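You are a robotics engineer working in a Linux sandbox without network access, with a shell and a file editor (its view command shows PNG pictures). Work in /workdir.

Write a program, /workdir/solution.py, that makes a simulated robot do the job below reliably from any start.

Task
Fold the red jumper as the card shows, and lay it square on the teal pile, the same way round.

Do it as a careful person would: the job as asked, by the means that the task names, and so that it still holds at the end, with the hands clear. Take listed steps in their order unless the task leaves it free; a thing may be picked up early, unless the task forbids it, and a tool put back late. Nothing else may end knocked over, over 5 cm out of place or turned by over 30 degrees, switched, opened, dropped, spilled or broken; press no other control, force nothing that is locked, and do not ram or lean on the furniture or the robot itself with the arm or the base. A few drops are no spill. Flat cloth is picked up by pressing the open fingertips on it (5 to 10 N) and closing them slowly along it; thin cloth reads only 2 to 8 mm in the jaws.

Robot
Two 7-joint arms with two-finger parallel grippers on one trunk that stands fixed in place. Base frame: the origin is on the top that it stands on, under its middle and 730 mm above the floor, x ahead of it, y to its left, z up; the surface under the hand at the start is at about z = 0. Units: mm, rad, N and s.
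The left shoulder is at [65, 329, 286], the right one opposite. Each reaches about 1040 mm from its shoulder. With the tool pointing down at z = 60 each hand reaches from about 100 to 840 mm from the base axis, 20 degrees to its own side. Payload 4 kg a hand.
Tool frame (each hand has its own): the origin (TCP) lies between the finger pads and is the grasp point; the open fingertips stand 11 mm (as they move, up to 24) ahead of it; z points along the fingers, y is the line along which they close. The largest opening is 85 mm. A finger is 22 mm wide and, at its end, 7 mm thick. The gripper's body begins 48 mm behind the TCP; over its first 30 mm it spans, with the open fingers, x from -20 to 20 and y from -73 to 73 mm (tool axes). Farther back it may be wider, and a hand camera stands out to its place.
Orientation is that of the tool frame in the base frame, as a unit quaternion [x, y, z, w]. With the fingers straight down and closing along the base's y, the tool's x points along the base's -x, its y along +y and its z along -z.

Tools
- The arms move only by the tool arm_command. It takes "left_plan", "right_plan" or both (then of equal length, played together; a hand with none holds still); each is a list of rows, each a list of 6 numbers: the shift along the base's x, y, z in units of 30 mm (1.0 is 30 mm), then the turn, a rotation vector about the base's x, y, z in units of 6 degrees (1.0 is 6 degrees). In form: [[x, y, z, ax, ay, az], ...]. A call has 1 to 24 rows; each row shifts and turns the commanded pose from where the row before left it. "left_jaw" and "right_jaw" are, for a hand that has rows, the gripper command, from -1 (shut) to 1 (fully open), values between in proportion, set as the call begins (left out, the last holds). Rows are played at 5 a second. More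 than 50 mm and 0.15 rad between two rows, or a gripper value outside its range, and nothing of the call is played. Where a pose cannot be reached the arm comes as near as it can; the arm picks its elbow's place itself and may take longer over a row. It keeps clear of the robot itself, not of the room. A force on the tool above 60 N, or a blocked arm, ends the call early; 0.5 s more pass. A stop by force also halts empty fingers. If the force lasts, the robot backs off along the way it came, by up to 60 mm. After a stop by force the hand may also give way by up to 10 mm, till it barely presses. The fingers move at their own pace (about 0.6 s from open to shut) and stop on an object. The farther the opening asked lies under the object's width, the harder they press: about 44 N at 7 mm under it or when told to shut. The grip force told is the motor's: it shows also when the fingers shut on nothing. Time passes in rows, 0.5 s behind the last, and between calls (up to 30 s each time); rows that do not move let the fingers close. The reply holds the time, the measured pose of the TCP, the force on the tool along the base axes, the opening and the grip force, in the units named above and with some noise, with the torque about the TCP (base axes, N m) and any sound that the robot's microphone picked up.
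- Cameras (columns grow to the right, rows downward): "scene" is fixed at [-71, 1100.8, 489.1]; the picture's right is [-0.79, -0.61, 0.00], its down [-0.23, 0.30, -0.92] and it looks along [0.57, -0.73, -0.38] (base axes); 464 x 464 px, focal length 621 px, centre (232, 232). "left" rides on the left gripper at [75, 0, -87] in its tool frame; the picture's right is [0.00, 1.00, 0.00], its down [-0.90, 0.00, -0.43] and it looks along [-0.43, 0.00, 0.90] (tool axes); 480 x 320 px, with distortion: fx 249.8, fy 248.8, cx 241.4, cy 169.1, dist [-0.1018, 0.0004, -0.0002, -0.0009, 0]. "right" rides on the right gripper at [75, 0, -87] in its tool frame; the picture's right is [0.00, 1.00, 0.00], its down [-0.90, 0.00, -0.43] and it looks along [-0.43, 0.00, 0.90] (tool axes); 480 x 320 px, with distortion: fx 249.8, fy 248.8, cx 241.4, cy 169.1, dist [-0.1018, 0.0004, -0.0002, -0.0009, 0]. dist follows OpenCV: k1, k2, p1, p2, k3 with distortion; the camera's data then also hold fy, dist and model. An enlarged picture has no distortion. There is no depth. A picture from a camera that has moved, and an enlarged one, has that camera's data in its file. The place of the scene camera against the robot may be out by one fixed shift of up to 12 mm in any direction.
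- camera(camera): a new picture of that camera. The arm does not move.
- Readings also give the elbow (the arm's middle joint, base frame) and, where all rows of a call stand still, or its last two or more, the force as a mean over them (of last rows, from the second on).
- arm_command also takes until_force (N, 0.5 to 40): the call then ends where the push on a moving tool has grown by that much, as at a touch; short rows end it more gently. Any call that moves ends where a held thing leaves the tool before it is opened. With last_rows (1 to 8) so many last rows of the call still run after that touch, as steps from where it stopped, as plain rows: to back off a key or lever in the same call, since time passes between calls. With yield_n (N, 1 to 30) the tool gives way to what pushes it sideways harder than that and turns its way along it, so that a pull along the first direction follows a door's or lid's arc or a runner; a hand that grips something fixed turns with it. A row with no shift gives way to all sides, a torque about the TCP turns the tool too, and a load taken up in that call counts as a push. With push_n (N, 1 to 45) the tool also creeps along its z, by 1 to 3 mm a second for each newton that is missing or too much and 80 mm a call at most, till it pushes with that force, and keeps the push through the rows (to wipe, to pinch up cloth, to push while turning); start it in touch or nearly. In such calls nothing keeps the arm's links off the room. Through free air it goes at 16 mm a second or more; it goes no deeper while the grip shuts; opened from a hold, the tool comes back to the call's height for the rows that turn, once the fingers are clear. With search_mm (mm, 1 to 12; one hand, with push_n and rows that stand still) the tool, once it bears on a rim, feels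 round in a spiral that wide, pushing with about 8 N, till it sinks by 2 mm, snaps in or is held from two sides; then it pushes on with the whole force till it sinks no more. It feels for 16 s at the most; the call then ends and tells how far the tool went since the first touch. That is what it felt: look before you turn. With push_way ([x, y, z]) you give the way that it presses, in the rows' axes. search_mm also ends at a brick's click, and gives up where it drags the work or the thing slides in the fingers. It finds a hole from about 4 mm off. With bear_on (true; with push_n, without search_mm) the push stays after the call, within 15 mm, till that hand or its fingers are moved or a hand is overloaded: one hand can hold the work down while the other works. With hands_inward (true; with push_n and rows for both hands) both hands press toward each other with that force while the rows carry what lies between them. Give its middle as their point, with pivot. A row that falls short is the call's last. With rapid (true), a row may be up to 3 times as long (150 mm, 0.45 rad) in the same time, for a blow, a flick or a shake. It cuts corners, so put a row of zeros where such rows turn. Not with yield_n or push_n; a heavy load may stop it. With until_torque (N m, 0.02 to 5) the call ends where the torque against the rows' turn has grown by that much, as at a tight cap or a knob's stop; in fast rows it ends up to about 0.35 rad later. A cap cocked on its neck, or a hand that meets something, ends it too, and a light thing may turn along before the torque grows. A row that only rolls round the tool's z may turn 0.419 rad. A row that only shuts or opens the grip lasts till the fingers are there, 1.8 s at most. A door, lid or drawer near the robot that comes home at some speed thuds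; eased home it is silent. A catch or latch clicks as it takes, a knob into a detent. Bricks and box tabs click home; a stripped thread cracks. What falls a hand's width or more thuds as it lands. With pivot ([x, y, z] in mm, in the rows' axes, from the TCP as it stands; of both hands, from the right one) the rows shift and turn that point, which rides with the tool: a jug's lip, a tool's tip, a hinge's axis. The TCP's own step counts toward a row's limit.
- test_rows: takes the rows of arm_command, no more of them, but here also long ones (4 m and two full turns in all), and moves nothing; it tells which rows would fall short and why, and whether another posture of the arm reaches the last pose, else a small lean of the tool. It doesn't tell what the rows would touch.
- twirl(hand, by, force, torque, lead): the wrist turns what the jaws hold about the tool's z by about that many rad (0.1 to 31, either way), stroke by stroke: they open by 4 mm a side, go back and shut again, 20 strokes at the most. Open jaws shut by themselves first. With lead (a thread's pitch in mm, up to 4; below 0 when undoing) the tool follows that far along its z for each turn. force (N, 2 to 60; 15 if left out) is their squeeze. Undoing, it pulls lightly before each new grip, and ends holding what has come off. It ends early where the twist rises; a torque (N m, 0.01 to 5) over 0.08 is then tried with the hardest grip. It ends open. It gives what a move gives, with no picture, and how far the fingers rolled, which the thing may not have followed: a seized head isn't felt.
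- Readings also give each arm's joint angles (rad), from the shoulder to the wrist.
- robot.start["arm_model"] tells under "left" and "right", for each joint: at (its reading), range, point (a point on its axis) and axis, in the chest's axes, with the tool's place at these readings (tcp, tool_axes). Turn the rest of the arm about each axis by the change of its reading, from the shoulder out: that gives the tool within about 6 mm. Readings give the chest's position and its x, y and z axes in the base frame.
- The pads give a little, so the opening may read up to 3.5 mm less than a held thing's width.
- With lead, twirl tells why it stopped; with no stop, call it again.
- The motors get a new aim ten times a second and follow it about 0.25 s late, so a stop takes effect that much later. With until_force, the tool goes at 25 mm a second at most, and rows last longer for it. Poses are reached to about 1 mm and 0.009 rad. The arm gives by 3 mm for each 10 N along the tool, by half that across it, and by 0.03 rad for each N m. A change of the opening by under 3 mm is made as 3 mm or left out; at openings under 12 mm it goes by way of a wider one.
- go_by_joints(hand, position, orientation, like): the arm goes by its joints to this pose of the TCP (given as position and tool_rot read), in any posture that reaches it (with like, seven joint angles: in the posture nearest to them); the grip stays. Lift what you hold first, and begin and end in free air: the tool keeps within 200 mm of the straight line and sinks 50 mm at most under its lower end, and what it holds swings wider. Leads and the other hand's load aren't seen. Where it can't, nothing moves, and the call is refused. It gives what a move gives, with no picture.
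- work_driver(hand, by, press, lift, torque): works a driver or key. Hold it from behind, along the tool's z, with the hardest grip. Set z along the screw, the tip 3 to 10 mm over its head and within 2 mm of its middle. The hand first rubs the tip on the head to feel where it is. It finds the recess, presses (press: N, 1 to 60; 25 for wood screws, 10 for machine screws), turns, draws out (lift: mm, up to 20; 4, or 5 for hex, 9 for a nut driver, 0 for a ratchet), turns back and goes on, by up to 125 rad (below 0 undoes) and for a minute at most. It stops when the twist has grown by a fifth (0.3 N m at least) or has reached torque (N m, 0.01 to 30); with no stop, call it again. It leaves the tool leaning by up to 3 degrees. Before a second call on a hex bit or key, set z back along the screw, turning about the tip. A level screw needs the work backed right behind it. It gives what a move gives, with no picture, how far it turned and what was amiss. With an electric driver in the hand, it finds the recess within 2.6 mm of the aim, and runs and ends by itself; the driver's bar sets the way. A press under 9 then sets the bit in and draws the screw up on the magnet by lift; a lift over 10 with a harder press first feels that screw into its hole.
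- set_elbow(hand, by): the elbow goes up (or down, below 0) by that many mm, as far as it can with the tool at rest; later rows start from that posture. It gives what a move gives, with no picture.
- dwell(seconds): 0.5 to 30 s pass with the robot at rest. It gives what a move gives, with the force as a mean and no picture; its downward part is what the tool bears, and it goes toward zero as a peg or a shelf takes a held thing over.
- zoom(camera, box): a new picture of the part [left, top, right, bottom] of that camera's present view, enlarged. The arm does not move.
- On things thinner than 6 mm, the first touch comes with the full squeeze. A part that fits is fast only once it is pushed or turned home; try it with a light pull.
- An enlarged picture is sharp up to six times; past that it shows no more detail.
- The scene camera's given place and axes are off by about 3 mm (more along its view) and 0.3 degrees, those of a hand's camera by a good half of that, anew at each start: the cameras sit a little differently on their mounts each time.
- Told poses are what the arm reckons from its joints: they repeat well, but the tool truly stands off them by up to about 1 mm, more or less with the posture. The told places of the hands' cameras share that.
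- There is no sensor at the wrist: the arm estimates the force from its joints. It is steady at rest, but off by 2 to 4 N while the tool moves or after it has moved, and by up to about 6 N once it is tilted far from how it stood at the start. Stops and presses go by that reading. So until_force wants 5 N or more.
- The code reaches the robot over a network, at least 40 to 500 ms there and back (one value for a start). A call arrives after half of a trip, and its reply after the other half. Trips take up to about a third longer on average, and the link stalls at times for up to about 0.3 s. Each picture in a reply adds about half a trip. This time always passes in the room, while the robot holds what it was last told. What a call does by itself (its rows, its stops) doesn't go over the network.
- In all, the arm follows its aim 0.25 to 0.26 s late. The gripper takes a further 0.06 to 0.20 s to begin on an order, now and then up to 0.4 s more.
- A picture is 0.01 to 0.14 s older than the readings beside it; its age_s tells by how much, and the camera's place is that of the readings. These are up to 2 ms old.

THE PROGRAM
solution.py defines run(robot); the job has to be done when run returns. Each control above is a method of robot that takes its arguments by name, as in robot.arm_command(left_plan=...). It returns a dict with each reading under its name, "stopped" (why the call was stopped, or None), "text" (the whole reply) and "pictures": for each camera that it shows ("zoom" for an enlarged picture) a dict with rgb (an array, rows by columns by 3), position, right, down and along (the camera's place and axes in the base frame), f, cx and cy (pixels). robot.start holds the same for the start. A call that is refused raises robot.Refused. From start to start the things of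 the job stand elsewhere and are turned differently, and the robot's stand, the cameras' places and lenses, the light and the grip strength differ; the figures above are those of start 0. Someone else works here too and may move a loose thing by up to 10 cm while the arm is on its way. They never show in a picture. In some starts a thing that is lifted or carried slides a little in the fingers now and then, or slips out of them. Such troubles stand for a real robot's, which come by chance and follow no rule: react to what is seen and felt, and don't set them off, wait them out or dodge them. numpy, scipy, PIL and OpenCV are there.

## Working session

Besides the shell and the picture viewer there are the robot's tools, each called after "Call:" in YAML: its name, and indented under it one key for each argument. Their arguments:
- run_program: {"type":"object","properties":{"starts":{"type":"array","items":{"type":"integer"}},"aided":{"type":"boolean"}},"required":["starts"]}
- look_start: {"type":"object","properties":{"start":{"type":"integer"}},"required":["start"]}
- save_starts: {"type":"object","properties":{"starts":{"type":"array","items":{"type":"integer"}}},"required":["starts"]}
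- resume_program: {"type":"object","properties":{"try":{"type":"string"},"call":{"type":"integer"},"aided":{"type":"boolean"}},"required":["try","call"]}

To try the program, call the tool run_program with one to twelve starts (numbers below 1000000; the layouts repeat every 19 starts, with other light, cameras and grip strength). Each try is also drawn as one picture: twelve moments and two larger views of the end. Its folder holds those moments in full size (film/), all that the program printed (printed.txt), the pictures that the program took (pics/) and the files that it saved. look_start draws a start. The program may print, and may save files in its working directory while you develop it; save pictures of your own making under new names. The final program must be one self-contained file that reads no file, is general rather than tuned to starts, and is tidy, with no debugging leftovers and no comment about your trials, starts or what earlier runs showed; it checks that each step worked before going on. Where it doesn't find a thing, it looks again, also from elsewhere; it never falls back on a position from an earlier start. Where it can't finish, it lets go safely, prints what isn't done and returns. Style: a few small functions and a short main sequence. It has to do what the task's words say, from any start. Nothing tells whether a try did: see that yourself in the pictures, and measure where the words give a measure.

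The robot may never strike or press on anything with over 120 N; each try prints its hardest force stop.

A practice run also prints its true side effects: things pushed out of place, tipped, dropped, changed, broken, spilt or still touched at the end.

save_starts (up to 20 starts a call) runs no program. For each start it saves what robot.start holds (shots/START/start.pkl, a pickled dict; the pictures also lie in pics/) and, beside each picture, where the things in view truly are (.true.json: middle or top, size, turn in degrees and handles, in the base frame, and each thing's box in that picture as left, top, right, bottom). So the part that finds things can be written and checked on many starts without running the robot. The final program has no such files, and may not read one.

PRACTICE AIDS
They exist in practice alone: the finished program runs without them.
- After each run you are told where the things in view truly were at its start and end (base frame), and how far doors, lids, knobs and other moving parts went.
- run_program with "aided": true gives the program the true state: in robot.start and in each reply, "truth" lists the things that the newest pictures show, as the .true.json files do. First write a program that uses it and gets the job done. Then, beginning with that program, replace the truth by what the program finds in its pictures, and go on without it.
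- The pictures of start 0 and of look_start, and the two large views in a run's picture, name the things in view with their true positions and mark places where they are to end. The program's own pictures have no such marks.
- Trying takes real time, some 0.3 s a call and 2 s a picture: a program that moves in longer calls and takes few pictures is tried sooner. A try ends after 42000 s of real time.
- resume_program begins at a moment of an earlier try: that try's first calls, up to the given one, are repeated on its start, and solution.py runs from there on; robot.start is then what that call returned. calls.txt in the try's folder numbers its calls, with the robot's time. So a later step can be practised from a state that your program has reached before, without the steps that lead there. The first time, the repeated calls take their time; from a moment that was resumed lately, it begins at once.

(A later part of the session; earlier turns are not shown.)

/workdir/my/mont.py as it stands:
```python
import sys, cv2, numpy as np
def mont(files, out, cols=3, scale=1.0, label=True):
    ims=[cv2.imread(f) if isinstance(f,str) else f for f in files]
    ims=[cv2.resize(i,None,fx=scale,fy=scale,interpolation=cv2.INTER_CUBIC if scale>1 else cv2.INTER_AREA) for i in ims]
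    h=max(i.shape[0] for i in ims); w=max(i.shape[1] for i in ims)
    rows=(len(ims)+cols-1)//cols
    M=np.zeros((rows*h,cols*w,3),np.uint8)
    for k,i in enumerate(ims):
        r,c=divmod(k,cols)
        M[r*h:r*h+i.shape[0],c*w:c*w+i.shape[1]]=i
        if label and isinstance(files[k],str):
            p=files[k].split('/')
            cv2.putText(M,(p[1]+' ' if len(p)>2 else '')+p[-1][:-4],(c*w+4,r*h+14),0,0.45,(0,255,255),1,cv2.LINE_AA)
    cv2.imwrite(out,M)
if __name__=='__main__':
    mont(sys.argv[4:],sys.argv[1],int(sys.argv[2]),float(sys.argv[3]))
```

View /workdir/my/m.png

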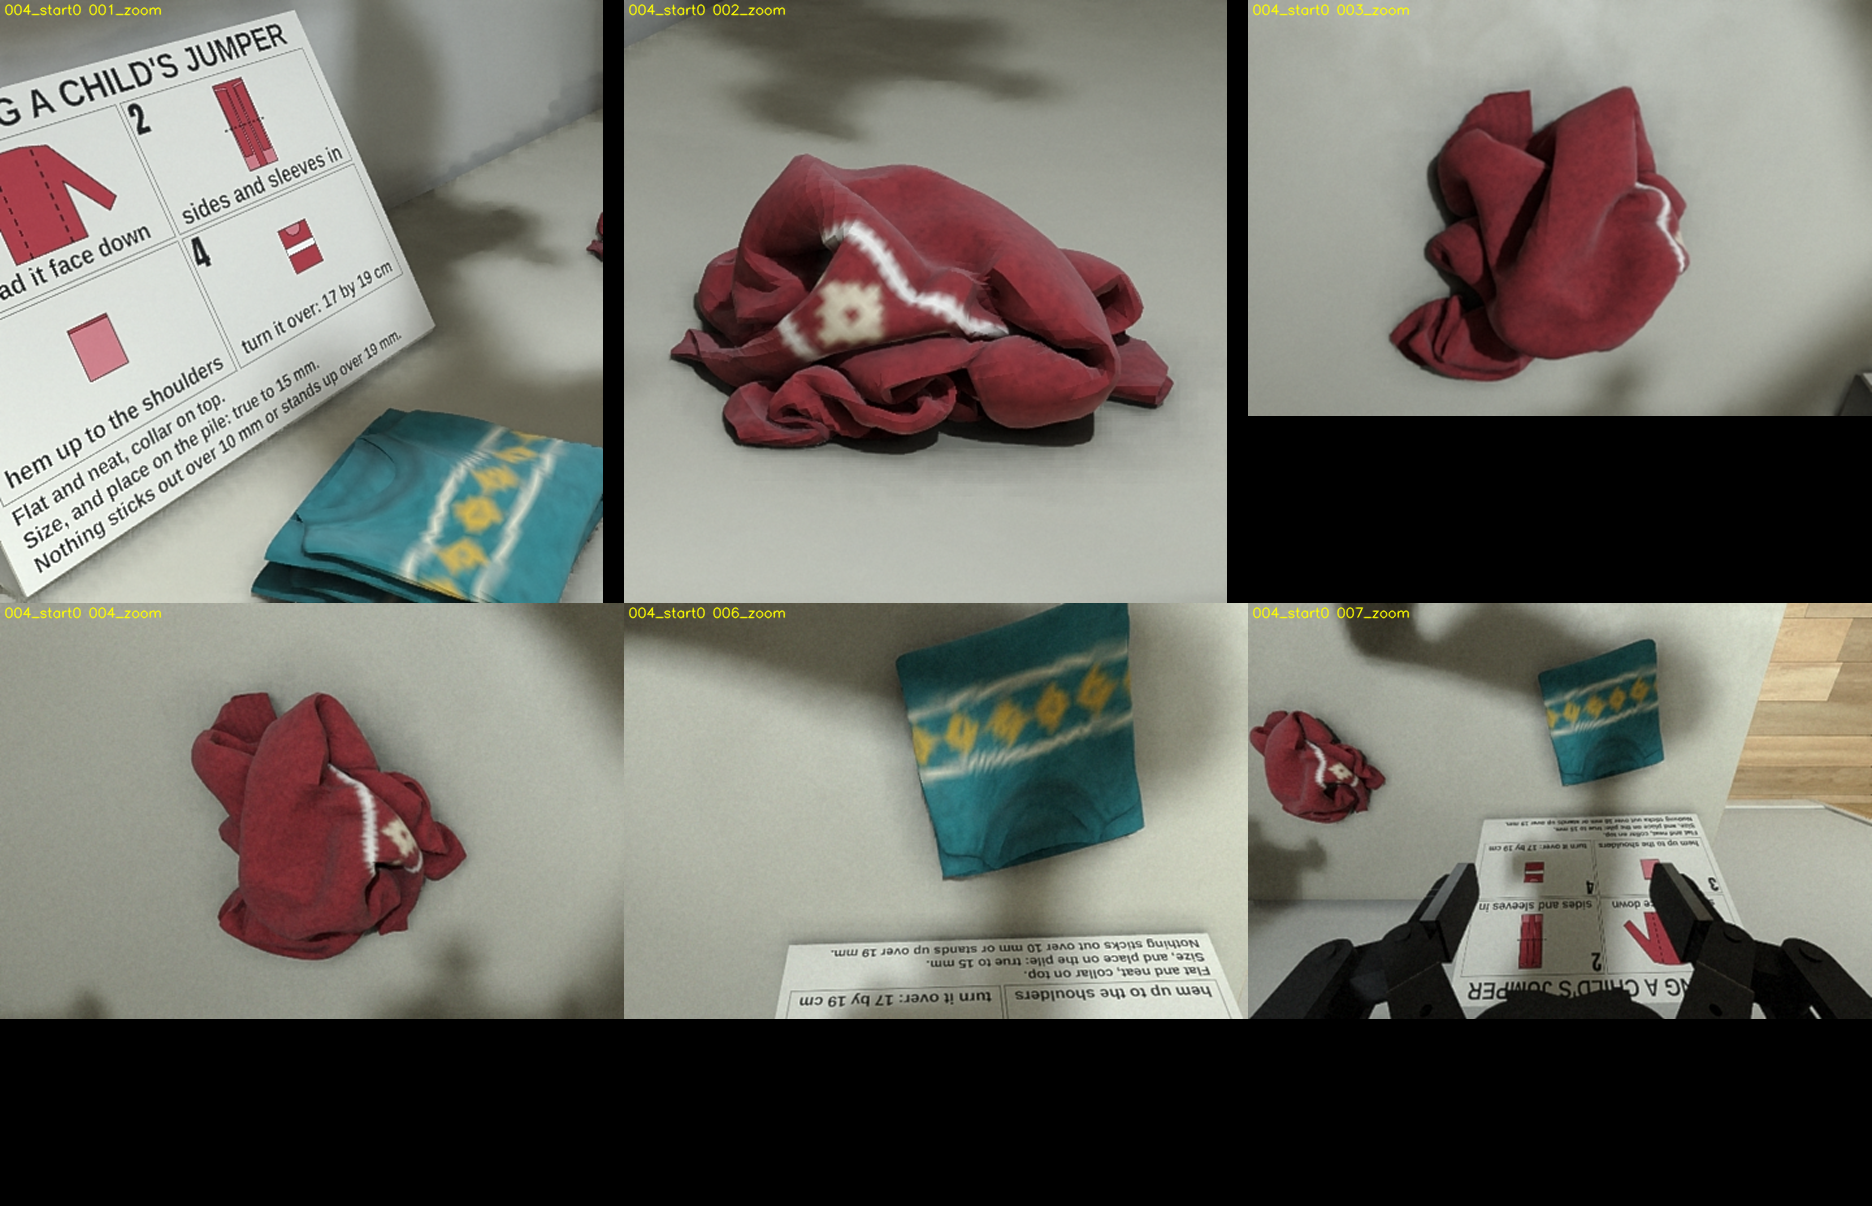

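```bash
cd /workdir; cat > lib.py <<'EOF'
import time, pickle, numpy as np, cv2
from scipy.spatial.transform import Rotation as Rot
DOWN = Rot.from_quat([0, 1, 0, 0])
HANDS=('left','right')
def ori(yaw=0., tilt=0., toward=None):
    """tool down, turned by yaw (deg); fingers then lean by tilt (deg) toward the heading `toward` (deg)."""
    R = Rot.from_euler('z', yaw, degrees=True) * DOWN
    if tilt:
        a = np.radians(yaw if toward is None else toward)
        R = Rot.from_rotvec(np.radians(tilt) * np.array([np.sin(a), -np.cos(a), 0])) * R
    return R
class Bot:
    def __init__(s, robot):
        s.r = robot; s.s = robot.start; s.t0 = time.time(); s.n=0
        if 'left_position' not in s.s: s.s = robot.dwell(seconds=0.5)
    def pos(s, h): return np.array(s.s[h + '_position'], float)
    def rot(s, h): return Rot.from_quat(s.s[h + '_tool_rot'])
    def rows(s, h, way, n):
        """way: list of (pos, rot) ; n: rows for each leg"""
        p, R = s.pos(h), s.rot(h); out = []
        for (q, Q), k in zip(way, n):
            q = p if q is None else np.array(q, float); Q = R if Q is None else Q
            out += [list((q - p) / k / 30) + list((Q * R.inv()).as_rotvec(degrees=True) / k / 6)] * k
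            p, R = q, Q
        return out
    def legs(s, h, way, step, turn):
        p, R = s.pos(h), s.rot(h); out = []
        for q, Q in way:
            q = p if q is None else np.array(q, float); Q = R if Q is None else Q
            out.append(max(1, int(np.ceil(max(np.linalg.norm(q - p) / step, np.degrees((Q * R.inv()).magnitude()) / turn)))))
            p, R = q, Q
        return out
    def move(s, left=None, right=None, step=45, turn=8, jaw=None, **kw):
        ways = {h: (w if isinstance(w, list) else [w]) for h, w in (('left', left), ('right', right)) if w is not None}
        n = np.max([s.legs(h, w, step, turn) for h, w in ways.items()], axis=0)
        rows = {h: s.rows(h, w, n) for h, w in ways.items()}
        N = int(sum(n)); parts = -(-N // 24); size = -(-N // parts)
        for i in range(0, N, size):
            a = {h + '_plan': [[float(x) for x in r] for r in rows[h][i:i + size]] for h in rows}
            if jaw is not None:
                for h in rows:
                    j = jaw.get(h) if isinstance(jaw, dict) else jaw
                    if j is not None: a[h + '_jaw'] = float(j) / 42.5 - 1
            s.s = s.r.arm_command(**a, **kw)
            if s.s['stopped']:
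                print('   stopped:', s.s['stopped']); break
        return s.s
    def hold(s, hands, n=1, jaw=None, **kw):
        a = {}
        for h in hands:
            a[h + '_plan'] = [[0.] * 6] * n
            if jaw is not None: a[h + '_jaw'] = float(jaw) / 42.5 - 1
        s.s = s.r.arm_command(**a, **kw)
        if s.s['stopped']: print('   stopped:', s.s['stopped'])
        return s.s
    def joints(s, h, p, R, like=None):
        kw = {} if like is None else {'like': [float(x) for x in like]}
        s.s = s.r.go_by_joints(hand=h, position=[float(x) for x in p], orientation=[float(x) for x in R.as_quat()], **kw)
    def log(s, tag=''):
        r = s.s
        print(f"[{tag}] t={r['time_s']} real={time.time()-s.t0:.0f}", *[f"{h[0]}:{r[h+'_position']} F{r[h+'_wrist_force']} w{r[h+'_width']}" for h in HANDS], flush=True)
    def logq(s):
        for h in HANDS: print('    ', h, s.s[h + '_joint angles'], s.s[h + '_elbow'])
    def truth(s):
        for t in s.s.get('truth', []):
            if t['name'] == 'red jumper':
                print('    truth', {k: t[k] for k in ('centre', 'own_corners', 'neck', 'top_z', 'lies_open') if k in t}); return t
    def pic(s, cam):
        r = s.r.camera(camera=cam)
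        if 'truth' in r: s.s['truth'] = r['truth']
        return r['pictures'][cam]
    def zoom(s, cam, box):
        return s.r.zoom(camera=cam, box=[int(x) for x in box])['pictures']['zoom']
EOF
cat > solution.py <<'EOF'
import sys; sys.path.insert(0,'/workdir')
from lib import *
def run(robot):
    b=Bot(robot); b.log('start')
    b.move(left=([260,300,330],ori(0,60)), right=([260,-200,330],ori(0,60))); b.log(); b.logq()
    b.pic('left'); b.pic('right')
    b.move(left=([260,300,330],ori(0,-25)), right=([260,-200,330],ori(0,-25))); b.log(); b.logq()
    b.pic('left'); b.pic('right')
    b.move(left=([300,400,330],ori(0)),right=([374,121,200],ori(0))); b.log(); b.logq()
    b.move(right=([374,121,35],ori(0)),step=25); b.log('down'); b.truth()
    b.hold(['right'],4,jaw=0); b.log('shut'); b.pic('right'); b.truth()
    b.move(right=([300,121,400],ori(0)),step=35); b.log('up'); b.logq(); b.pic('right'); b.pic('scene'); b.pic('left'); b.truth()
EOF
```

```text
(no output)
```

Call:
run_program:
  starts: [0]
  aided: true

```text
start 0: the program ran to its end; ended at 22 s after 14 calls; force stops 0; side effects: jumper is still touched; picture: runs/005_start0/film.png
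truly, at the start (base frame, mm): red jumper middle [374.0, 121.0, 24.0], its own corners (two of the hem, then the upper outer ends) [[390.0, 217.0, 5.0], [460.0, 32.0, 3.0], [397.0, 78.0, 9.0], [319.0, 117.0, 3.0]], the middle of its top edge [440.0, 143.0, 1.0], 20% lying open
truly, at the end (base frame, mm): red jumper middle [298.0, 121.0, 341.0], its own corners (two of the hem, then the upper outer ends) [[271.0, 129.0, 204.0], [387.0, 118.0, 184.0], [324.0, 104.0, 358.0], [251.0, 112.0, 340.0]], the middle of its top edge [354.0, 115.0, 328.0], 11% lying open; folded teal jumper middle [288.0, 612.0, 38.0], turned -74.0 degrees; folded teal jumper middle [289.0, 633.0, 13.0], turned -77.0 degrees; folding card middle [558.0, 605.0, 133.0], turned -88.0 degrees
[start] t=0.0 real=0 l:[343.0, 305.9, 365.2] F[0.0, 0.0, 0.0] w85.2 r:[374.1, -40.0, 304.0] F[0.0, 0.0, 0.0] w85.2
[] t=2.5 real=2 l:[269.5, 300.7, 335.2] F[1.4, 0.8, 1.4] w85.2 r:[259.6, -200.9, 329.2] F[-1.0, -3.6, -0.5] w85.2
     left [0.983, -0.791, -0.258, 2.529, 0.747, 1.115, 1.691] [-102.0, 582.9, 579.9]
     right [0.714, -0.405, -0.894, 2.501, 0.862, 1.091, 1.087] [-63.9, -447.9, 670.0]
[] t=6.9 real=5 l:[259.3, 299.0, 329.6] F[0.8, -0.7, -1.5] w85.2 r:[260.0, -199.2, 330.7] F[1.5, 0.0, 1.8] w85.2
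     left [1.984, -0.243, 1.686, 1.831, 0.101, 1.7, 2.789] [110.1, 412.0, 696.0]
     right [0.939, 0.143, 0.654, 1.751, -0.197, 1.707, 2.885] [103.2, -282.9, 701.8]
[] t=11.1 real=9 l:[300.0, 400.4, 330.0] F[-0.5, -1.3, -0.9] w85.2 r:[374.2, 121.3, 200.0] F[0.1, -1.6, -1.0] w85.2
     left [1.361, -0.569, 0.986, 1.934, 0.461, 1.546, 2.676] [22.0, 548.9, 643.2]
     right [1.23, 0.677, 0.503, 1.299, -0.326, 1.241, 2.424] [154.0, -81.1, 612.0]
[down] t=14.0 real=30 l:[299.9, 400.4, 330.0] F[-0.5, -1.4, -0.9] w85.2 r:[373.6, 121.4, 34.7] F[2.7, 0.2, 0.6] w85.2
    truth {'centre': [373.0, 123.0, 19.0], 'own_corners': [[390.0, 217.0, 5.0], [460.0, 32.0, 3.0], [397.0, 79.0, 10.0], [319.0, 117.0, 3.0]], 'neck': [442.0, 143.0, 2.0], 'top_z': 72.0, 'lies_open': 0.2}
[shut] t=17.8 real=110 l:[299.9, 400.4, 330.0] F[-0.6, -1.3, -0.9] w85.2 r:[374.9, 122.7, 38.7] F[2.2, -0.7, 6.8] w16.5
    truth {'centre': [375.0, 123.0, 18.0], 'own_corners': [[396.0, 205.0, 6.0], [460.0, 32.0, 3.0], [400.0, 108.0, 3.0], [319.0, 115.0, 2.0]], 'neck': [444.0, 141.0, 2.0], 'top_z': 72.0, 'lies_open': 0.18}
[up] t=21.1 real=178 l:[299.9, 400.4, 330.0] F[-0.5, -1.3, -0.8] w85.2 r:[299.1, 119.0, 396.2] F[1.4, -1.2, -1.8] w16.0
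     left [1.361, -0.569, 0.986, 1.934, 0.461, 1.546, 2.676] [22.0, 548.9, 643.2]
     right [1.351, 0.517, 0.559, 0.932, -0.265, 1.759, 2.241] [111.8, -125.9, 650.0]
    truth {'centre': [298.0, 122.0, 341.0], 'own_corners': [[263.0, 124.0, 205.0], [385.0, 126.0, 184.0], [324.0, 104.0, 358.0], [251.0, 112.0, 340.0]], 'neck': [355.0, 116.0, 328.0], 'top_z': 428.0, 'lies_open': 0.11}
```

```bash
cd /workdir; ls runs/005_start0/pics; python3 my/mont.py my/m.png 4 1.0 $(ls runs/005_start0/pics/*.png | grep -v 000_)
```

```text
000_left.json
000_left.png
000_right.json
000_right.png
000_scene.json
000_scene.png
002_left.json
002_left.png
003_right.json
003_right.png
006_left.json
006_left.png
007_right.json
007_right.png
012_right.json
012_right.png
015_right.json
015_right.png
016_scene.json
016_scene.png
017_left.json
017_left.png
```

View /workdir/my/m.png

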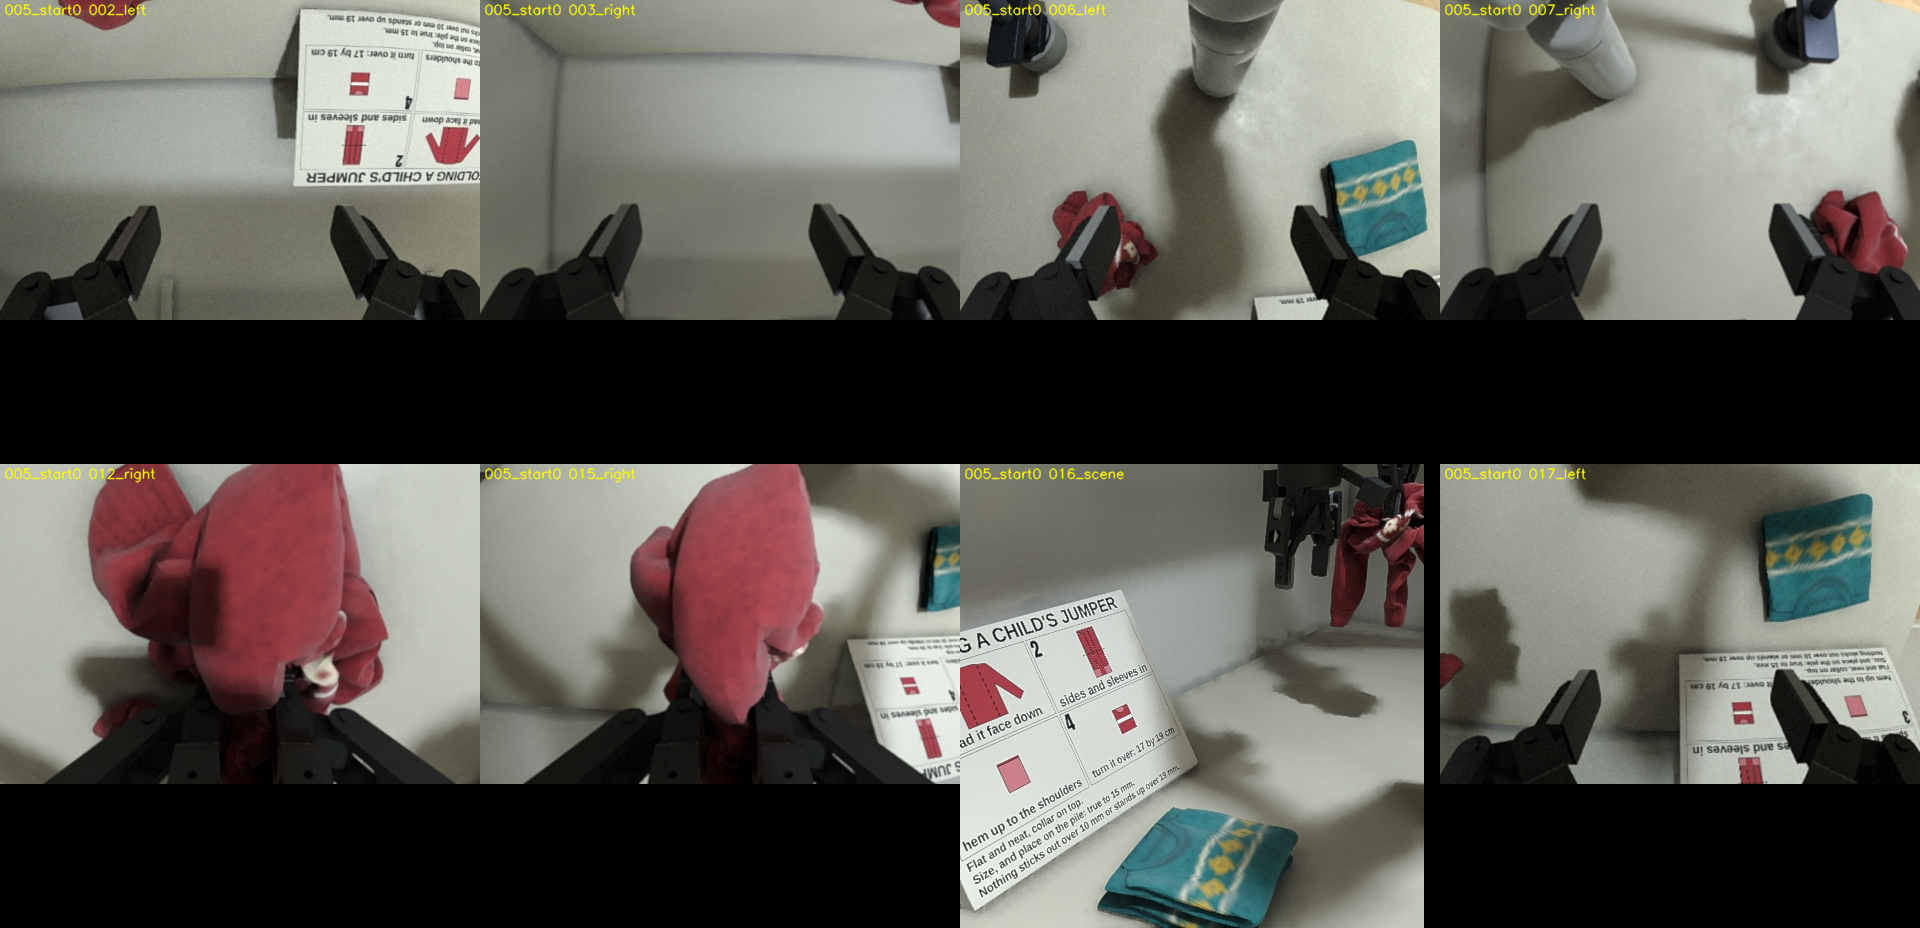

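```bash
cd /workdir; cat > kin.py <<'EOF'
import numpy as np, pickle
from scipy.spatial.transform import Rotation as Rot
for i in range(19):
    d=pickle.load(open(f'shots/{i}/start.pkl','rb'))
    print(i,d['left_position'],d['left_joint angles'],d['right_position'],d['right_joint angles'],d['chest position'])
EOF
python3 kin.py; python3 - <<'EOF'
import pickle,numpy as np
# wall lines from start 0 pictures
import json,cv2
def ray(j,u,v):
    K=np.array([[j['f'],0,j['cx']],[0,j.get('fy',j['f']),j['cy']],[0,0,1]])
    p=cv2.undistortPoints(np.array([[[u,v]]],float),K,np.array(j.get('dist',[0]*5),float))[0,0]
    d=np.array(j['right'])*p[0]+np.array(j['down'])*p[1]+np.array(j['along'])
    P=np.array(j['position']); return P-d*P[2]/d[2]
j=json.load(open('/workdir/runs/005_start0/pics/003_right.json'))
print(ray(j,82,55),ray(j,300,56))
j=json.load(open('/workdir/runs/005_start0/pics/007_right.json'))
print(ray(j,46,130),ray(j,350,50))
EOF
```

```text
0 [343.0, 305.9, 365.2] [1.84, -0.534, 1.093, 1.761, 0.471, 1.639, 2.365] [374.1, -40.0, 304.0] [0.656, 0.3, -0.117, 1.513, 0.035, 1.332, 2.365] [-0.1, 0.1, 285.7]
1 [432.4, 643.4, 255.6] [-0.599, 0.461, 0.161, 1.428, -0.075, 1.258, -2.377] [375.1, 37.0, 291.8] [0.908, 0.431, 0.075, 1.354, -0.031, 1.356, 2.309] [0.0, 0.1, 285.9]
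2 [356.0, 122.1, 362.5] [0.325, 0.131, -0.332, 1.546, 0.044, 1.47, 2.485] [395.8, -233.7, 365.6] [-0.759, 0.34, -1.412, 1.553, 0.337, 1.532, 2.487] [0.0, -0.0, 285.7]
3 [425.6, 174.3, 353.0] [-0.073, 0.258, -0.627, 1.464, 0.15, 1.468, 2.588] [429.2, -165.5, 339.2] [-0.15, 0.311, -0.782, 1.478, 0.218, 1.442, 2.506] [0.2, 0.2, 285.8]
4 [231.3, 296.6, 354.1] [0.93, -0.408, 0.422, 1.981, 0.161, 1.538, 2.597] [460.0, 6.3, 235.4] [1.295, 0.782, 1.196, 1.354, -0.719, 1.471, 2.998] [-0.1, 0.1, 285.6]
5 [361.6, 103.9, 365.4] [0.346, 0.171, -0.361, 1.494, 0.061, 1.487, 2.435] [393.4, -239.4, 363.8] [2.236, -0.508, 1.386, 1.623, 0.499, 1.613, 2.286] [-0.2, 0.1, 285.9]
6 [455.9, 60.1, 365.4] [0.401, 0.426, -0.33, 1.152, 0.134, 1.583, 2.438] [365.9, -279.6, 337.4] [1.998, -0.522, 1.25, 1.785, 0.494, 1.539, 2.328] [0.1, 0.0, 285.8]
7 [325.0, 190.0, 235.3] [-0.03, 0.098, -0.553, 2.023, 0.061, 1.035, 2.588] [368.3, -76.3, 235.1] [-1.637, -0.627, -1.756, 1.731, 2.506, -1.332, 0.012] [-0.2, 0.1, 285.7]
8 [357.9, 116.0, 365.1] [0.302, 0.147, -0.375, 1.522, 0.054, 1.482, 2.463] [411.4, -205.4, 329.1] [-0.557, 0.38, -1.257, 1.592, 0.365, 1.435, 2.412] [-0.1, -0.1, 285.9]
9 [366.0, 508.7, 364.4] [-0.112, 0.096, 0.475, 1.581, -0.044, 1.475, -2.553] [376.3, 7.9, 364.9] [0.857, 0.358, 0.066, 1.23, -0.023, 1.553, 2.347] [-0.2, 0.0, 285.8]
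10 [256.2, 275.5, 335.1] [1.166, -0.36, 0.585, 1.997, 0.197, 1.452, 2.506] [369.0, 72.7, 235.2] [0.949, 0.525, 0.059, 1.388, -0.031, 1.23, 2.253] [0.0, 0.0, 285.8]
11 [359.4, 111.6, 365.6] [0.284, 0.159, -0.41, 1.511, 0.063, 1.484, 2.445] [411.1, -206.3, 277.6] [-0.456, 0.351, -1.058, 1.724, 0.319, 1.253, 2.466] [-0.0, -0.0, 285.8]
12 [359.7, 110.9, 365.3] [0.304, 0.161, -0.391, 1.51, 0.061, 1.485, 2.447] [397.7, -232.1, 365.7] [-0.745, 0.34, -1.398, 1.548, 0.335, 1.532, 2.485] [-0.0, -0.2, 285.8]
13 [452.9, 512.2, 262.2] [-0.093, 0.353, 0.478, 1.607, -0.169, 1.223, -2.538] [374.3, 33.7, 351.8] [0.848, 0.408, -0.01, 1.197, 0.003, 1.538, 2.283] [-0.1, 0.1, 285.4]
14 [382.8, 496.3, 365.5] [-0.073, 0.12, 0.469, 1.552, -0.054, 1.485, -2.597] [376.2, 10.0, 311.9] [0.829, 0.375, 0.016, 1.375, -0.005, 1.389, 2.33] [0.0, -0.1, 285.9]
15 [428.9, 167.2, 335.3] [-0.082, 0.288, -0.668, 1.494, 0.178, 1.422, 2.546] [419.7, -188.3, 332.0] [-0.278, 0.281, -0.855, 1.552, 0.213, 1.407, 2.548] [-0.2, 0.0, 285.9]
16 [425.7, 173.1, 319.5] [0.042, 0.253, -0.468, 1.555, 0.115, 1.363, 2.62] [431.8, -159.0, 358.3] [-0.119, 0.314, -0.77, 1.41, 0.216, 1.503, 2.501] [-0.1, 0.1, 285.8]
17 [420.5, 464.7, 318.0] [0.346, 0.234, 0.897, 1.637, -0.187, 1.36, -2.564] [374.6, -31.3, 314.0] [0.672, 0.309, -0.117, 1.468, 0.037, 1.367, 2.351] [-0.1, -0.1, 285.7]
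18 [388.4, 246.1, 341.2] [0.045, 0.079, -0.218, 1.669, 0.017, 1.398, 2.873] [349.5, -138.4, 351.6] [0.162, 0.108, -0.469, 1.613, 0.051, 1.431, 2.503] [0.0, -0.0, 285.8]
[ 668.26985694 -573.26497012    0.        ] [692.70035439 -62.45264389   0.        ]
[ 156.27890151 -576.07780395    0.        ] [9.96048955 0.3677964  0.        ]
```

```bash
cd /workdir; cat > lib.py <<'EOF'
import os, time, pickle, numpy as np, cv2
from scipy.spatial.transform import Rotation as Rot
HANDS=('left','right')
SIDE={'left':1,'right':-1}
START=int(os.getcwd().split('start')[-1].split('_')[0]) if 'start' in os.getcwd() else -1
def P(x,y,z,heading=0.,lx=0.,ly=0.):
    return np.array([x,y,z,heading,lx,ly],float)
def unit(a): return np.array([np.cos(np.radians(a)),np.sin(np.radians(a))])
def ang(v): return np.degrees(np.arctan2(v[1],v[0]))
def wrap(a,period=360): return (a+period/2)%period-period/2
def rot_of(p):
    return Rot.from_rotvec([p[5],-p[4],0],degrees=True)*Rot.from_euler('z',p[3],degrees=True)*Rot.from_quat([1,0,0,0])
def azimuth(h,p): return ang([p[0]-60,p[1]-330*SIDE[h]])
def tip(w):
    """how far the fingertips stand ahead of the TCP at opening w"""
    return np.interp(w,[0,20,40,60,75,85],[24,23.6,21.9,18.4,14.5,11])
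class Bot:
    def __init__(s, robot):
        s.r = robot; s.s = robot.start; s.t0 = time.time(); s.n=0
        if 'left_position' not in s.s: s.s = robot.dwell(seconds=0.5)
    def pos(s, h): return np.array(s.s[h + '_position'], float)
    def width(s,h): return s.s[h+'_width']
    def pose(s,h):
        R=Rot.from_quat(s.s[h + '_tool_rot']); z=R.apply([0,0,1]); p=s.pos(h)
        n=np.hypot(z[0],z[1]); lean=z[:2]/max(n,1e-9)*np.degrees(np.arctan2(n,-z[2]))
        x=(Rot.from_rotvec([lean[1],-lean[0],0],degrees=True).inv()*R).apply([1,0,0])
        guess=azimuth(h,p)-SIDE[h]*np.degrees(s.s[h+'_joint angles'][6])
        return np.array([*p,guess+wrap(ang(x)-guess),*lean])
    def move(s, left=None, right=None, step=45, turn=8, jaw=None, **kw):
        ways = {h: np.vstack([s.pose(h),np.array(w,float).reshape(-1,6)]) for h, w in (('left', left), ('right', right)) if w is not None}
        n=np.max([np.maximum(np.linalg.norm(np.diff(w[:,:3],axis=0),axis=1)/step,np.linalg.norm(np.diff(w[:,3:],axis=0),axis=1)/turn) for w in ways.values()],axis=0)
        n=np.maximum(1,np.ceil(n-1e-6)).astype(int)
        rows={}
        for h,w in ways.items():
            pts=np.vstack([w[:1]]+[np.linspace(a,b,k+1)[1:] for a,b,k in zip(w,w[1:],n)])
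            Rs=[rot_of(p) for p in pts]
            rows[h]=[[*map(float,(b[:3]-a[:3])/30),*map(float,(B*A.inv()).as_rotvec(degrees=True)/6)] for a,b,A,B in zip(pts,pts[1:],Rs,Rs[1:])]
        N = int(sum(n)); parts = -(-N // 24); size = -(-N // parts)
        for i in range(0, N, size):
            a = {h + '_plan': rows[h][i:i + size] for h in rows}
            if jaw is not None:
                for h in rows:
                    j = jaw.get(h) if isinstance(jaw, dict) else jaw
                    if j is not None: a[h + '_jaw'] = float(j) / 42.5 - 1
            s.s = s.r.arm_command(**a, **kw)
            if s.s['stopped']:
                print('   stopped:', s.s['stopped']); break
        return s.s
    def hold(s, hands, n=1, jaw=None, **kw):
        a = {}
        for h in hands:
            a[h + '_plan'] = [[0.] * 6] * n
            if jaw is not None: a[h + '_jaw'] = float(jaw) / 42.5 - 1
        s.s = s.r.arm_command(**a, **kw)
        if s.s['stopped']: print('   stopped:', s.s['stopped'])
        return s.s
    def joints(s, h, p):
        az=np.radians(azimuth(h,p)); k=SIDE[h]
        like=[-k*az,0.2,0,1.7,0,1.3,k*(az-np.radians(p[3]))]
        s.s = s.r.go_by_joints(hand=h, position=[float(x) for x in p[:3]], orientation=[float(x) for x in rot_of(p).as_quat()], like=[float(x) for x in like])
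    def log(s, tag=''):
        r = s.s
        print(f"[{tag}] t={r['time_s']} real={time.time()-s.t0:.0f}", *[f"{h[0]}:{s.pose(h).round(0).astype(int).tolist()} F{r[h+'_wrist_force']} w{r[h+'_width']}" for h in HANDS], flush=True)
    def logq(s):
        for h in HANDS: print('    ', h, s.s[h + '_joint angles'], s.s[h + '_elbow'])
    def truth(s,quiet=False):
        for t in s.s.get('truth', []):
            if t['name'] == 'red jumper':
                if not quiet: print('    truth', *[f"{k}={np.array(t[k]).astype(int).tolist()}" for k in ('centre', 'own_corners', 'neck', 'top_z') if k in t],t.get('lies_open'))
                return t
    def pic(s, cam):
        r = s.r.camera(camera=cam)
        if 'truth' in r: s.s['truth'] = r['truth']
        return r['pictures'][cam]
    def zoom(s, cam, box):
        return s.r.zoom(camera=cam, box=[int(x) for x in box])['pictures']['zoom']
EOF
cat > solution.py <<'EOF'
import sys; sys.path.insert(0,'/workdir')
from lib import *
def run(robot):
    b=Bot(robot); print(time.strftime('%X')); t=b.truth()
    oc=np.array(t['own_corners']); c=np.array(t['centre'])
    b.joints('right',P(300,-200,250,0)); b.log(); b.joints('left',P(300,300,250,0)); b.log(); b.logq()
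    b.pic('left'); b.pic('right')
    W=40
    G={}
    for h,q in zip(HANDS,oc[:2]):
        d=(q-c)[:2]; d/=np.linalg.norm(d)
        g=q[:2]-15*d
        G[h]=P(*g,0,ang(d))
    up=lambda z:{h:G[h]+P(0,0,z) for h in G}
    b.move(**up(130),jaw=W); b.log('above'); b.logq(); b.pic('left'); b.pic('right')
    b.move(**up(tip(W)+0),step=25); b.log('down')
    b.hold(HANDS,3,jaw=0); b.log('shut'); b.pic('left'); b.pic('right'); b.truth()
    m=(G['left'][1]+G['right'][1])/2
    b.move(left=[G['left']+P(0,0,120),P(300,m+130,450,90)],right=[G['right']+P(0,0,120),P(300,m-130,450,-90)]); b.log('up'); b.logq()
    b.pic('scene'); b.pic('left'); b.pic('right'); b.truth(); print(time.strftime('%X'))
EOF
```

```text
(no output)
```

Call:
run_program:
  starts: [0,5,11,16]
  aided: true

```text
start 0: the program ran to its end; ended at 36 s after 15 calls; force stops 0; side effects: jumper is still touched; picture: runs/006_start0/film.png
truly, at the start (base frame, mm): red jumper middle [374.0, 121.0, 24.0], its own corners (two of the hem, then the upper outer ends) [[390.0, 217.0, 5.0], [460.0, 32.0, 3.0], [397.0, 78.0, 9.0], [319.0, 117.0, 3.0]], the middle of its top edge [440.0, 143.0, 1.0], 20% lying open
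truly, at the end (base frame, mm): red jumper middle [298.0, 120.0, 234.0], its own corners (two of the hem, then the upper outer ends) [[300.0, 273.0, 423.0], [301.0, -24.0, 426.0], [268.0, 28.0, 213.0], [342.0, 213.0, 198.0]], the middle of its top edge [326.0, 105.0, 91.0], 16% lying open
14:54:53
    truth centre=[374, 121, 24] own_corners=[[390, 217, 5], [460, 32, 3], [397, 78, 9], [319, 117, 3]] neck=[440, 143, 1] top_z=88 0.2
[] t=9.1 real=7 l:[343, 306, 365, -180, 0, 0] F[-0.1, 0.0, -0.1] w85.2 r:[300, -200, 250, 0, 0, 0] F[2.7, -0.7, 0.1] w85.2
[] t=17.0 real=12 l:[300, 300, 250, 0, 0, 0] F[-0.6, -0.9, 0.2] w85.2 r:[300, -200, 250, 0, 0, 0] F[2.7, -0.6, 0.1] w85.2
     left [-0.197, -0.086, -0.284, 2.133, -0.028, 1.089, -0.07] [22.0, 328.0, 704.9]
     right [0.379, -0.009, -0.112, 2.066, 0.0, 1.082, -0.489] [57.9, -336.9, 706.9]
[above] t=20.7 real=16 l:[388, 202, 129, 81, 0, 0] F[0.8, -1.0, -0.5] w39.5 r:[450, 44, 130, -46, 0, 0] F[3.6, -0.2, -0.5] w40.8
     left [0.166, 0.379, -0.258, 2.072, 0.145, 0.709, -1.929] [213.1, 309.8, 677.1]
     right [0.759, 0.707, -0.007, 1.421, 0.007, 1.014, -1.569] [262.1, -145.9, 605.8]
[down] t=24.0 real=58 l:[388, 201, 26, 81, 0, 0] F[-1.0, -1.3, 10.6] w40.5 r:[450, 44, 25, -46, 0, 0] F[1.1, 0.0, 5.6] w40.0
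[shut] t=30.2 real=288 l:[387, 201, 28, 80, -1, 0] F[-2.0, -0.5, 13.7] w4.0 r:[450, 44, 26, -46, 0, 0] F[1.9, -0.5, 7.4] w6.5
    truth centre=[375, 121, 23] own_corners=[[389, 221, 8], [462, 35, 7], [397, 77, 9], [319, 117, 3]] neck=[441, 142, 2] top_z=87 0.19
[up] t=34.3 real=412 l:[300, 253, 445, 90, 0, 0] F[1.1, -0.9, 0.4] w4.0 r:[299, -9, 446, -90, 0, 0] F[2.4, -2.0, -1.0] w5.2
     left [0.028, -0.138, -0.225, 1.536, -0.028, 1.737, -1.827] [1.0, 336.9, 702.0]
     right [1.031, 0.213, 0.147, 1.171, -0.035, 1.756, -2.463] [111.0, -255.0, 696.8]
    truth centre=[298, 120, 234] own_corners=[[300, 273, 423], [301, -24, 426], [267, 29, 213], [341, 212, 198]] neck=[325, 104, 91] top_z=440 0.16
15:02:08

start 5: the program ran to its end; ended at 34 s after 15 calls; force stops 0; side effects: jumper is still touched; picture: runs/006_start5/film.png
truly, at the start (base frame, mm): red jumper middle [423.0, -104.0, 24.0], its own corners (two of the hem, then the upper outer ends) [[455.0, -12.0, 5.0], [494.0, -206.0, 3.0], [439.0, -151.0, 9.0], [369.0, -99.0, 3.0]], the middle of its top edge [492.0, -93.0, 1.0], 20% lying open; folding card middle [557.0, 318.0, 133.0], turned -89.0 degrees; folded teal jumper middle [288.0, 343.0, 38.0], turned -71.0 degrees; folded teal jumper middle [289.0, 363.0, 13.0], turned -74.0 degrees
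truly, at the end (base frame, mm): red jumper middle [295.0, -109.0, 232.0], its own corners (two of the hem, then the upper outer ends) [[304.0, 38.0, 426.0], [301.0, -258.0, 421.0], [268.0, -181.0, 213.0], [345.0, -21.0, 196.0]], the middle of its top edge [317.0, -128.0, 89.0], 16% lying open
14:54:53
    truth centre=[423, -104, 24] own_corners=[[455, -12, 5], [494, -206, 3], [439, -151, 9], [369, -99, 3]] neck=[492, -93, 1] top_z=88 0.2
[] t=8.9 real=6 l:[362, 104, 365, -180, 0, 0] F[0.0, 0.1, 0.0] w85.2 r:[300, -200, 250, 0, 0, 0] F[0.3, 1.1, 2.5] w85.2
[] t=17.3 real=12 l:[300, 300, 250, 0, 0, 0] F[-1.3, 0.4, 0.2] w85.2 r:[300, -200, 250, 0, 0, 0] F[0.5, 1.0, 2.5] w85.2
     left [-0.234, -0.086, -0.319, 2.133, -0.031, 1.087, -0.07] [21.8, 327.0, 705.0]
     right [0.538, -0.016, 0.044, 2.072, 0.003, 1.082, -0.492] [57.1, -338.0, 706.9]
[above] t=21.7 real=16 l:[450, -27, 130, 71, 0, 0] F[0.4, 1.4, -0.3] w39.6 r:[486, -194, 129, -55, 0, 0] F[-0.7, 0.9, 2.1] w40.4
     left [0.775, 0.682, 0.059, 1.468, -0.042, 0.991, -1.943] [254.0, 148.0, 611.9]
     right [0.463, 0.536, 0.236, 1.777, -0.168, 0.853, -1.114] [256.1, -239.0, 647.0]
[down] t=24.6 real=39 l:[452, -27, 26, 71, 0, 0] F[-0.6, 1.8, 8.3] w40.0 r:[486, -193, 26, -55, 0, 0] F[-0.8, 1.7, 7.8] w40.8
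[shut] t=27.5 real=133 l:[451, -27, 28, 71, 0, 0] F[-2.1, 2.0, 9.9] w4.4 r:[486, -193, 27, -55, 0, 0] F[0.2, 0.3, 13.0] w6.0
    truth centre=[425, -105, 23] own_corners=[[457, -10, 10], [497, -205, 3], [438, -152, 9], [369, -99, 3]] neck=[493, -95, 2] top_z=86 0.19
[up] t=31.9 real=278 l:[299, 21, 445, 90, 0, 0] F[0.3, -0.5, -1.6] w4.0 r:[298, -240, 445, -90, 0, 0] F[0.6, 2.9, 0.0] w5.2
     left [0.993, 0.195, 0.106, 1.197, -0.016, 1.756, -2.463] [109.0, 264.0, 697.9]
     right [0.67, -0.143, 0.253, 1.543, 0.035, 1.74, -1.979] [17.9, -371.1, 703.1]
    truth centre=[299, -110, 232] own_corners=[[304, 38, 426], [301, -258, 421], [271, -182, 212], [350, -23, 198]] neck=[324, -130, 90] top_z=437 0.16
15:00:31

start 11: the program ran to its end; ended at 42 s after 15 calls; force stops 0; side effects: jumper is still touched; picture: runs/006_start11/film.png
truly, at the start (base frame, mm): red jumper middle [429.0, -15.0, 24.0], its own corners (two of the hem, then the upper outer ends) [[421.0, 82.0, 5.0], [534.0, -80.0, 3.0], [462.0, -51.0, 9.0], [377.0, -32.0, 3.0]], the middle of its top edge [488.0, 23.0, 1.0], 20% lying open; folded teal jumper middle [336.0, 388.0, 38.0], turned -93.0 degrees; folding card middle [607.0, 362.0, 133.0], turned -89.0 degrees
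truly, at the end (base frame, mm): red jumper middle [297.0, -8.0, 262.0], its own corners (two of the hem, then the upper outer ends) [[297.0, 148.0, 423.0], [302.0, -147.0, 427.0], [288.0, -116.0, 291.0], [352.0, 74.0, 200.0]], the middle of its top edge [309.0, -49.0, 140.0], 16% lying open
14:54:53
    truth centre=[429, -15, 24] own_corners=[[421, 82, 5], [534, -80, 3], [462, -51, 9], [377, -32, 3]] neck=[488, 23, 1] top_z=88 0.2
[] t=9.6 real=7 l:[359, 112, 366, -180, 0, 0] F[0.1, 0.0, 0.0] w85.1 r:[300, -200, 250, 0, 0, 0] F[2.9, -0.4, 1.5] w85.1
[] t=18.1 real=12 l:[300, 300, 250, 0, 0, 0] F[0.8, -0.7, 2.3] w85.1 r:[300, -200, 250, 0, 0, 0] F[2.7, -0.5, 1.6] w85.1
     left [-0.265, -0.082, -0.349, 2.129, -0.031, 1.091, -0.07] [23.0, 326.1, 704.9]
     right [0.04, 0.003, -0.449, 2.054, 0.002, 1.087, -0.485] [58.9, -336.1, 707.1]
[above] t=23.3 real=17 l:[423, 67, 129, 95, 0, 0] F[-0.4, -1.1, 1.2] w40.0 r:[521, -72, 130, -32, 0, 0] F[-1.5, -1.2, 0.5] w40.0
     left [0.571, 0.539, -0.077, 1.759, 0.052, 0.852, -2.323] [244.1, 217.9, 647.0]
     right [0.36, 0.7, -0.251, 1.468, 0.192, 0.993, -1.218] [314.1, -240.0, 609.0]
[down] t=26.8 real=42 l:[422, 66, 26, 94, 0, 0] F[-0.5, 0.6, 8.8] w40.0 r:[522, -72, 25, -32, 0, 0] F[-0.1, -0.5, 5.7] w40.5
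[shut] t=33.3 real=261 l:[422, 66, 28, 95, 1, 0] F[-3.0, -1.0, 11.6] w4.4 r:[522, -72, 26, -32, 0, 0] F[-1.6, -2.3, 9.5] w6.4
    truth centre=[431, -15, 23] own_corners=[[419, 85, 8], [536, -77, 7], [462, -52, 9], [377, -32, 3]] neck=[489, 22, 2] top_z=87 0.19
[up] t=39.0 real=434 l:[300, 129, 445, 90, 0, 1] F[0.8, -1.0, 0.9] w4.4 r:[300, -132, 446, -90, 0, 0] F[0.0, 0.6, -1.1] w5.9
     left [0.595, 0.016, -0.105, 1.401, 0.005, 1.735, -2.271] [68.0, 331.1, 706.9]
     right [0.501, 0.012, -0.187, 1.403, 0.002, 1.735, -2.255] [65.8, -333.1, 706.9]
    truth centre=[297, -7, 262] own_corners=[[297, 148, 423], [302, -147, 427], [288, -115, 291], [353, 75, 200]] neck=[310, -48, 140] top_z=453 0.16
15:02:43

start 16: the program ran to its end; ended at 37 s after 15 calls; force stops 0; side effects: jumper is still touched; picture: runs/006_start16/film.png
truly, at the start (base frame, mm): red jumper middle [496.0, 22.0, 24.0], its own corners (two of the hem, then the upper outer ends) [[505.0, 120.0, 5.0], [588.0, -60.0, 3.0], [522.0, -19.0, 9.0], [442.0, 15.0, 3.0]], the middle of its top edge [560.0, 49.0, 1.0], 20% lying open; folding card middle [604.0, 428.0, 133.0], turned -89.0 degrees; folded teal jumper middle [323.0, 444.0, 38.0], turned -90.0 degrees; folded teal jumper middle [329.0, 452.0, 13.0], turned -92.0 degrees
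truly, at the end (base frame, mm): red jumper middle [301.0, 26.0, 235.0], its own corners (two of the hem, then the upper outer ends) [[303.0, 177.0, 423.0], [299.0, -117.0, 424.0], [273.0, -46.0, 215.0], [338.0, 121.0, 192.0]], the middle of its top edge [319.0, 10.0, 91.0], 15% lying open
14:54:53
    truth centre=[496, 22, 24] own_corners=[[505, 120, 5], [588, -60, 3], [522, -19, 9], [442, 15, 3]] neck=[560, 49, 1] top_z=88 0.2
[] t=9.6 real=7 l:[426, 173, 320, -180, 0, 0] F[0.0, 0.0, 0.0] w85.2 r:[300, -200, 250, 0, 0, 0] F[1.9, -0.8, 0.6] w85.2
[] t=18.5 real=13 l:[300, 300, 250, 0, 0, 0] F[0.1, 0.1, -0.3] w85.2 r:[300, -200, 250, 0, 0, 0] F[1.9, -0.7, 0.5] w85.2
     left [-0.297, -0.084, -0.377, 2.129, -0.037, 1.091, -0.063] [21.8, 324.1, 704.9]
     right [0.093, -0.002, -0.391, 2.058, -0.003, 1.086, -0.482] [57.0, -335.9, 707.0]
[above] t=23.1 real=17 l:[504, 105, 129, 85, 0, 0] F[-0.1, 0.7, -0.3] w40.0 r:[576, -49, 129, -42, 0, 0] F[-0.8, -0.7, 0.6] w40.4
     left [0.457, 0.625, -0.016, 1.587, 0.012, 0.934, -1.953] [283.0, 225.9, 627.0]
     right [0.417, 0.824, -0.161, 1.197, 0.131, 1.136, -1.309] [344.0, -210.0, 571.7]
[down] t=26.5 real=47 l:[505, 105, 26, 84, 0, 0] F[-0.3, 0.7, 8.4] w40.4 r:[577, -50, 26, -42, 0, 0] F[-0.1, -1.0, 4.7] w40.8
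[shut] t=29.3 real=145 l:[504, 104, 28, 84, 0, 0] F[-2.8, 0.1, 10.7] w4.8 r:[577, -50, 27, -42, 1, 0] F[-0.9, -0.9, 9.3] w6.4
    truth centre=[497, 22, 24] own_corners=[[506, 122, 9], [589, -58, 6], [522, -20, 9], [442, 15, 3]] neck=[561, 49, 2] top_z=87 0.19
[up] t=34.9 real=314 l:[299, 159, 445, 90, 0, 0] F[0.2, 0.0, -0.4] w4.4 r:[298, -102, 445, -90, 0, 0] F[0.9, 0.7, 0.8] w6.0
     left [0.565, -0.037, -0.056, 1.454, 0.005, 1.726, -2.194] [49.9, 342.9, 706.0]
     right [0.667, 0.051, -0.094, 1.365, 0.0, 1.728, -2.332] [80.1, -321.0, 706.1]
    truth centre=[295, 26, 235] own_corners=[[303, 177, 423], [299, -117, 424], [266, -46, 217], [332, 121, 191]] neck=[307, 9, 90] top_z=440 0.15
15:00:56
```

```bash
cd /workdir; ls runs/006_start0/pics/*.png; python3 my/mont.py my/m.png 4 1.0 $(ls runs/006_start0/pics/*.png | grep -v 000_) runs/006_start{5,11,16}/pics/*_scene.png
```

```text
runs/006_start0/pics/000_left.png
runs/006_start0/pics/000_right.png
runs/006_start0/pics/000_scene.png
runs/006_start0/pics/005_left.png
runs/006_start0/pics/006_right.png
runs/006_start0/pics/008_left.png
runs/006_start0/pics/009_right.png
runs/006_start0/pics/014_left.png
runs/006_start0/pics/015_right.png
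runs/006_start0/pics/017_scene.png
runs/006_start0/pics/018_left.png
runs/006_start0/pics/019_right.png
```

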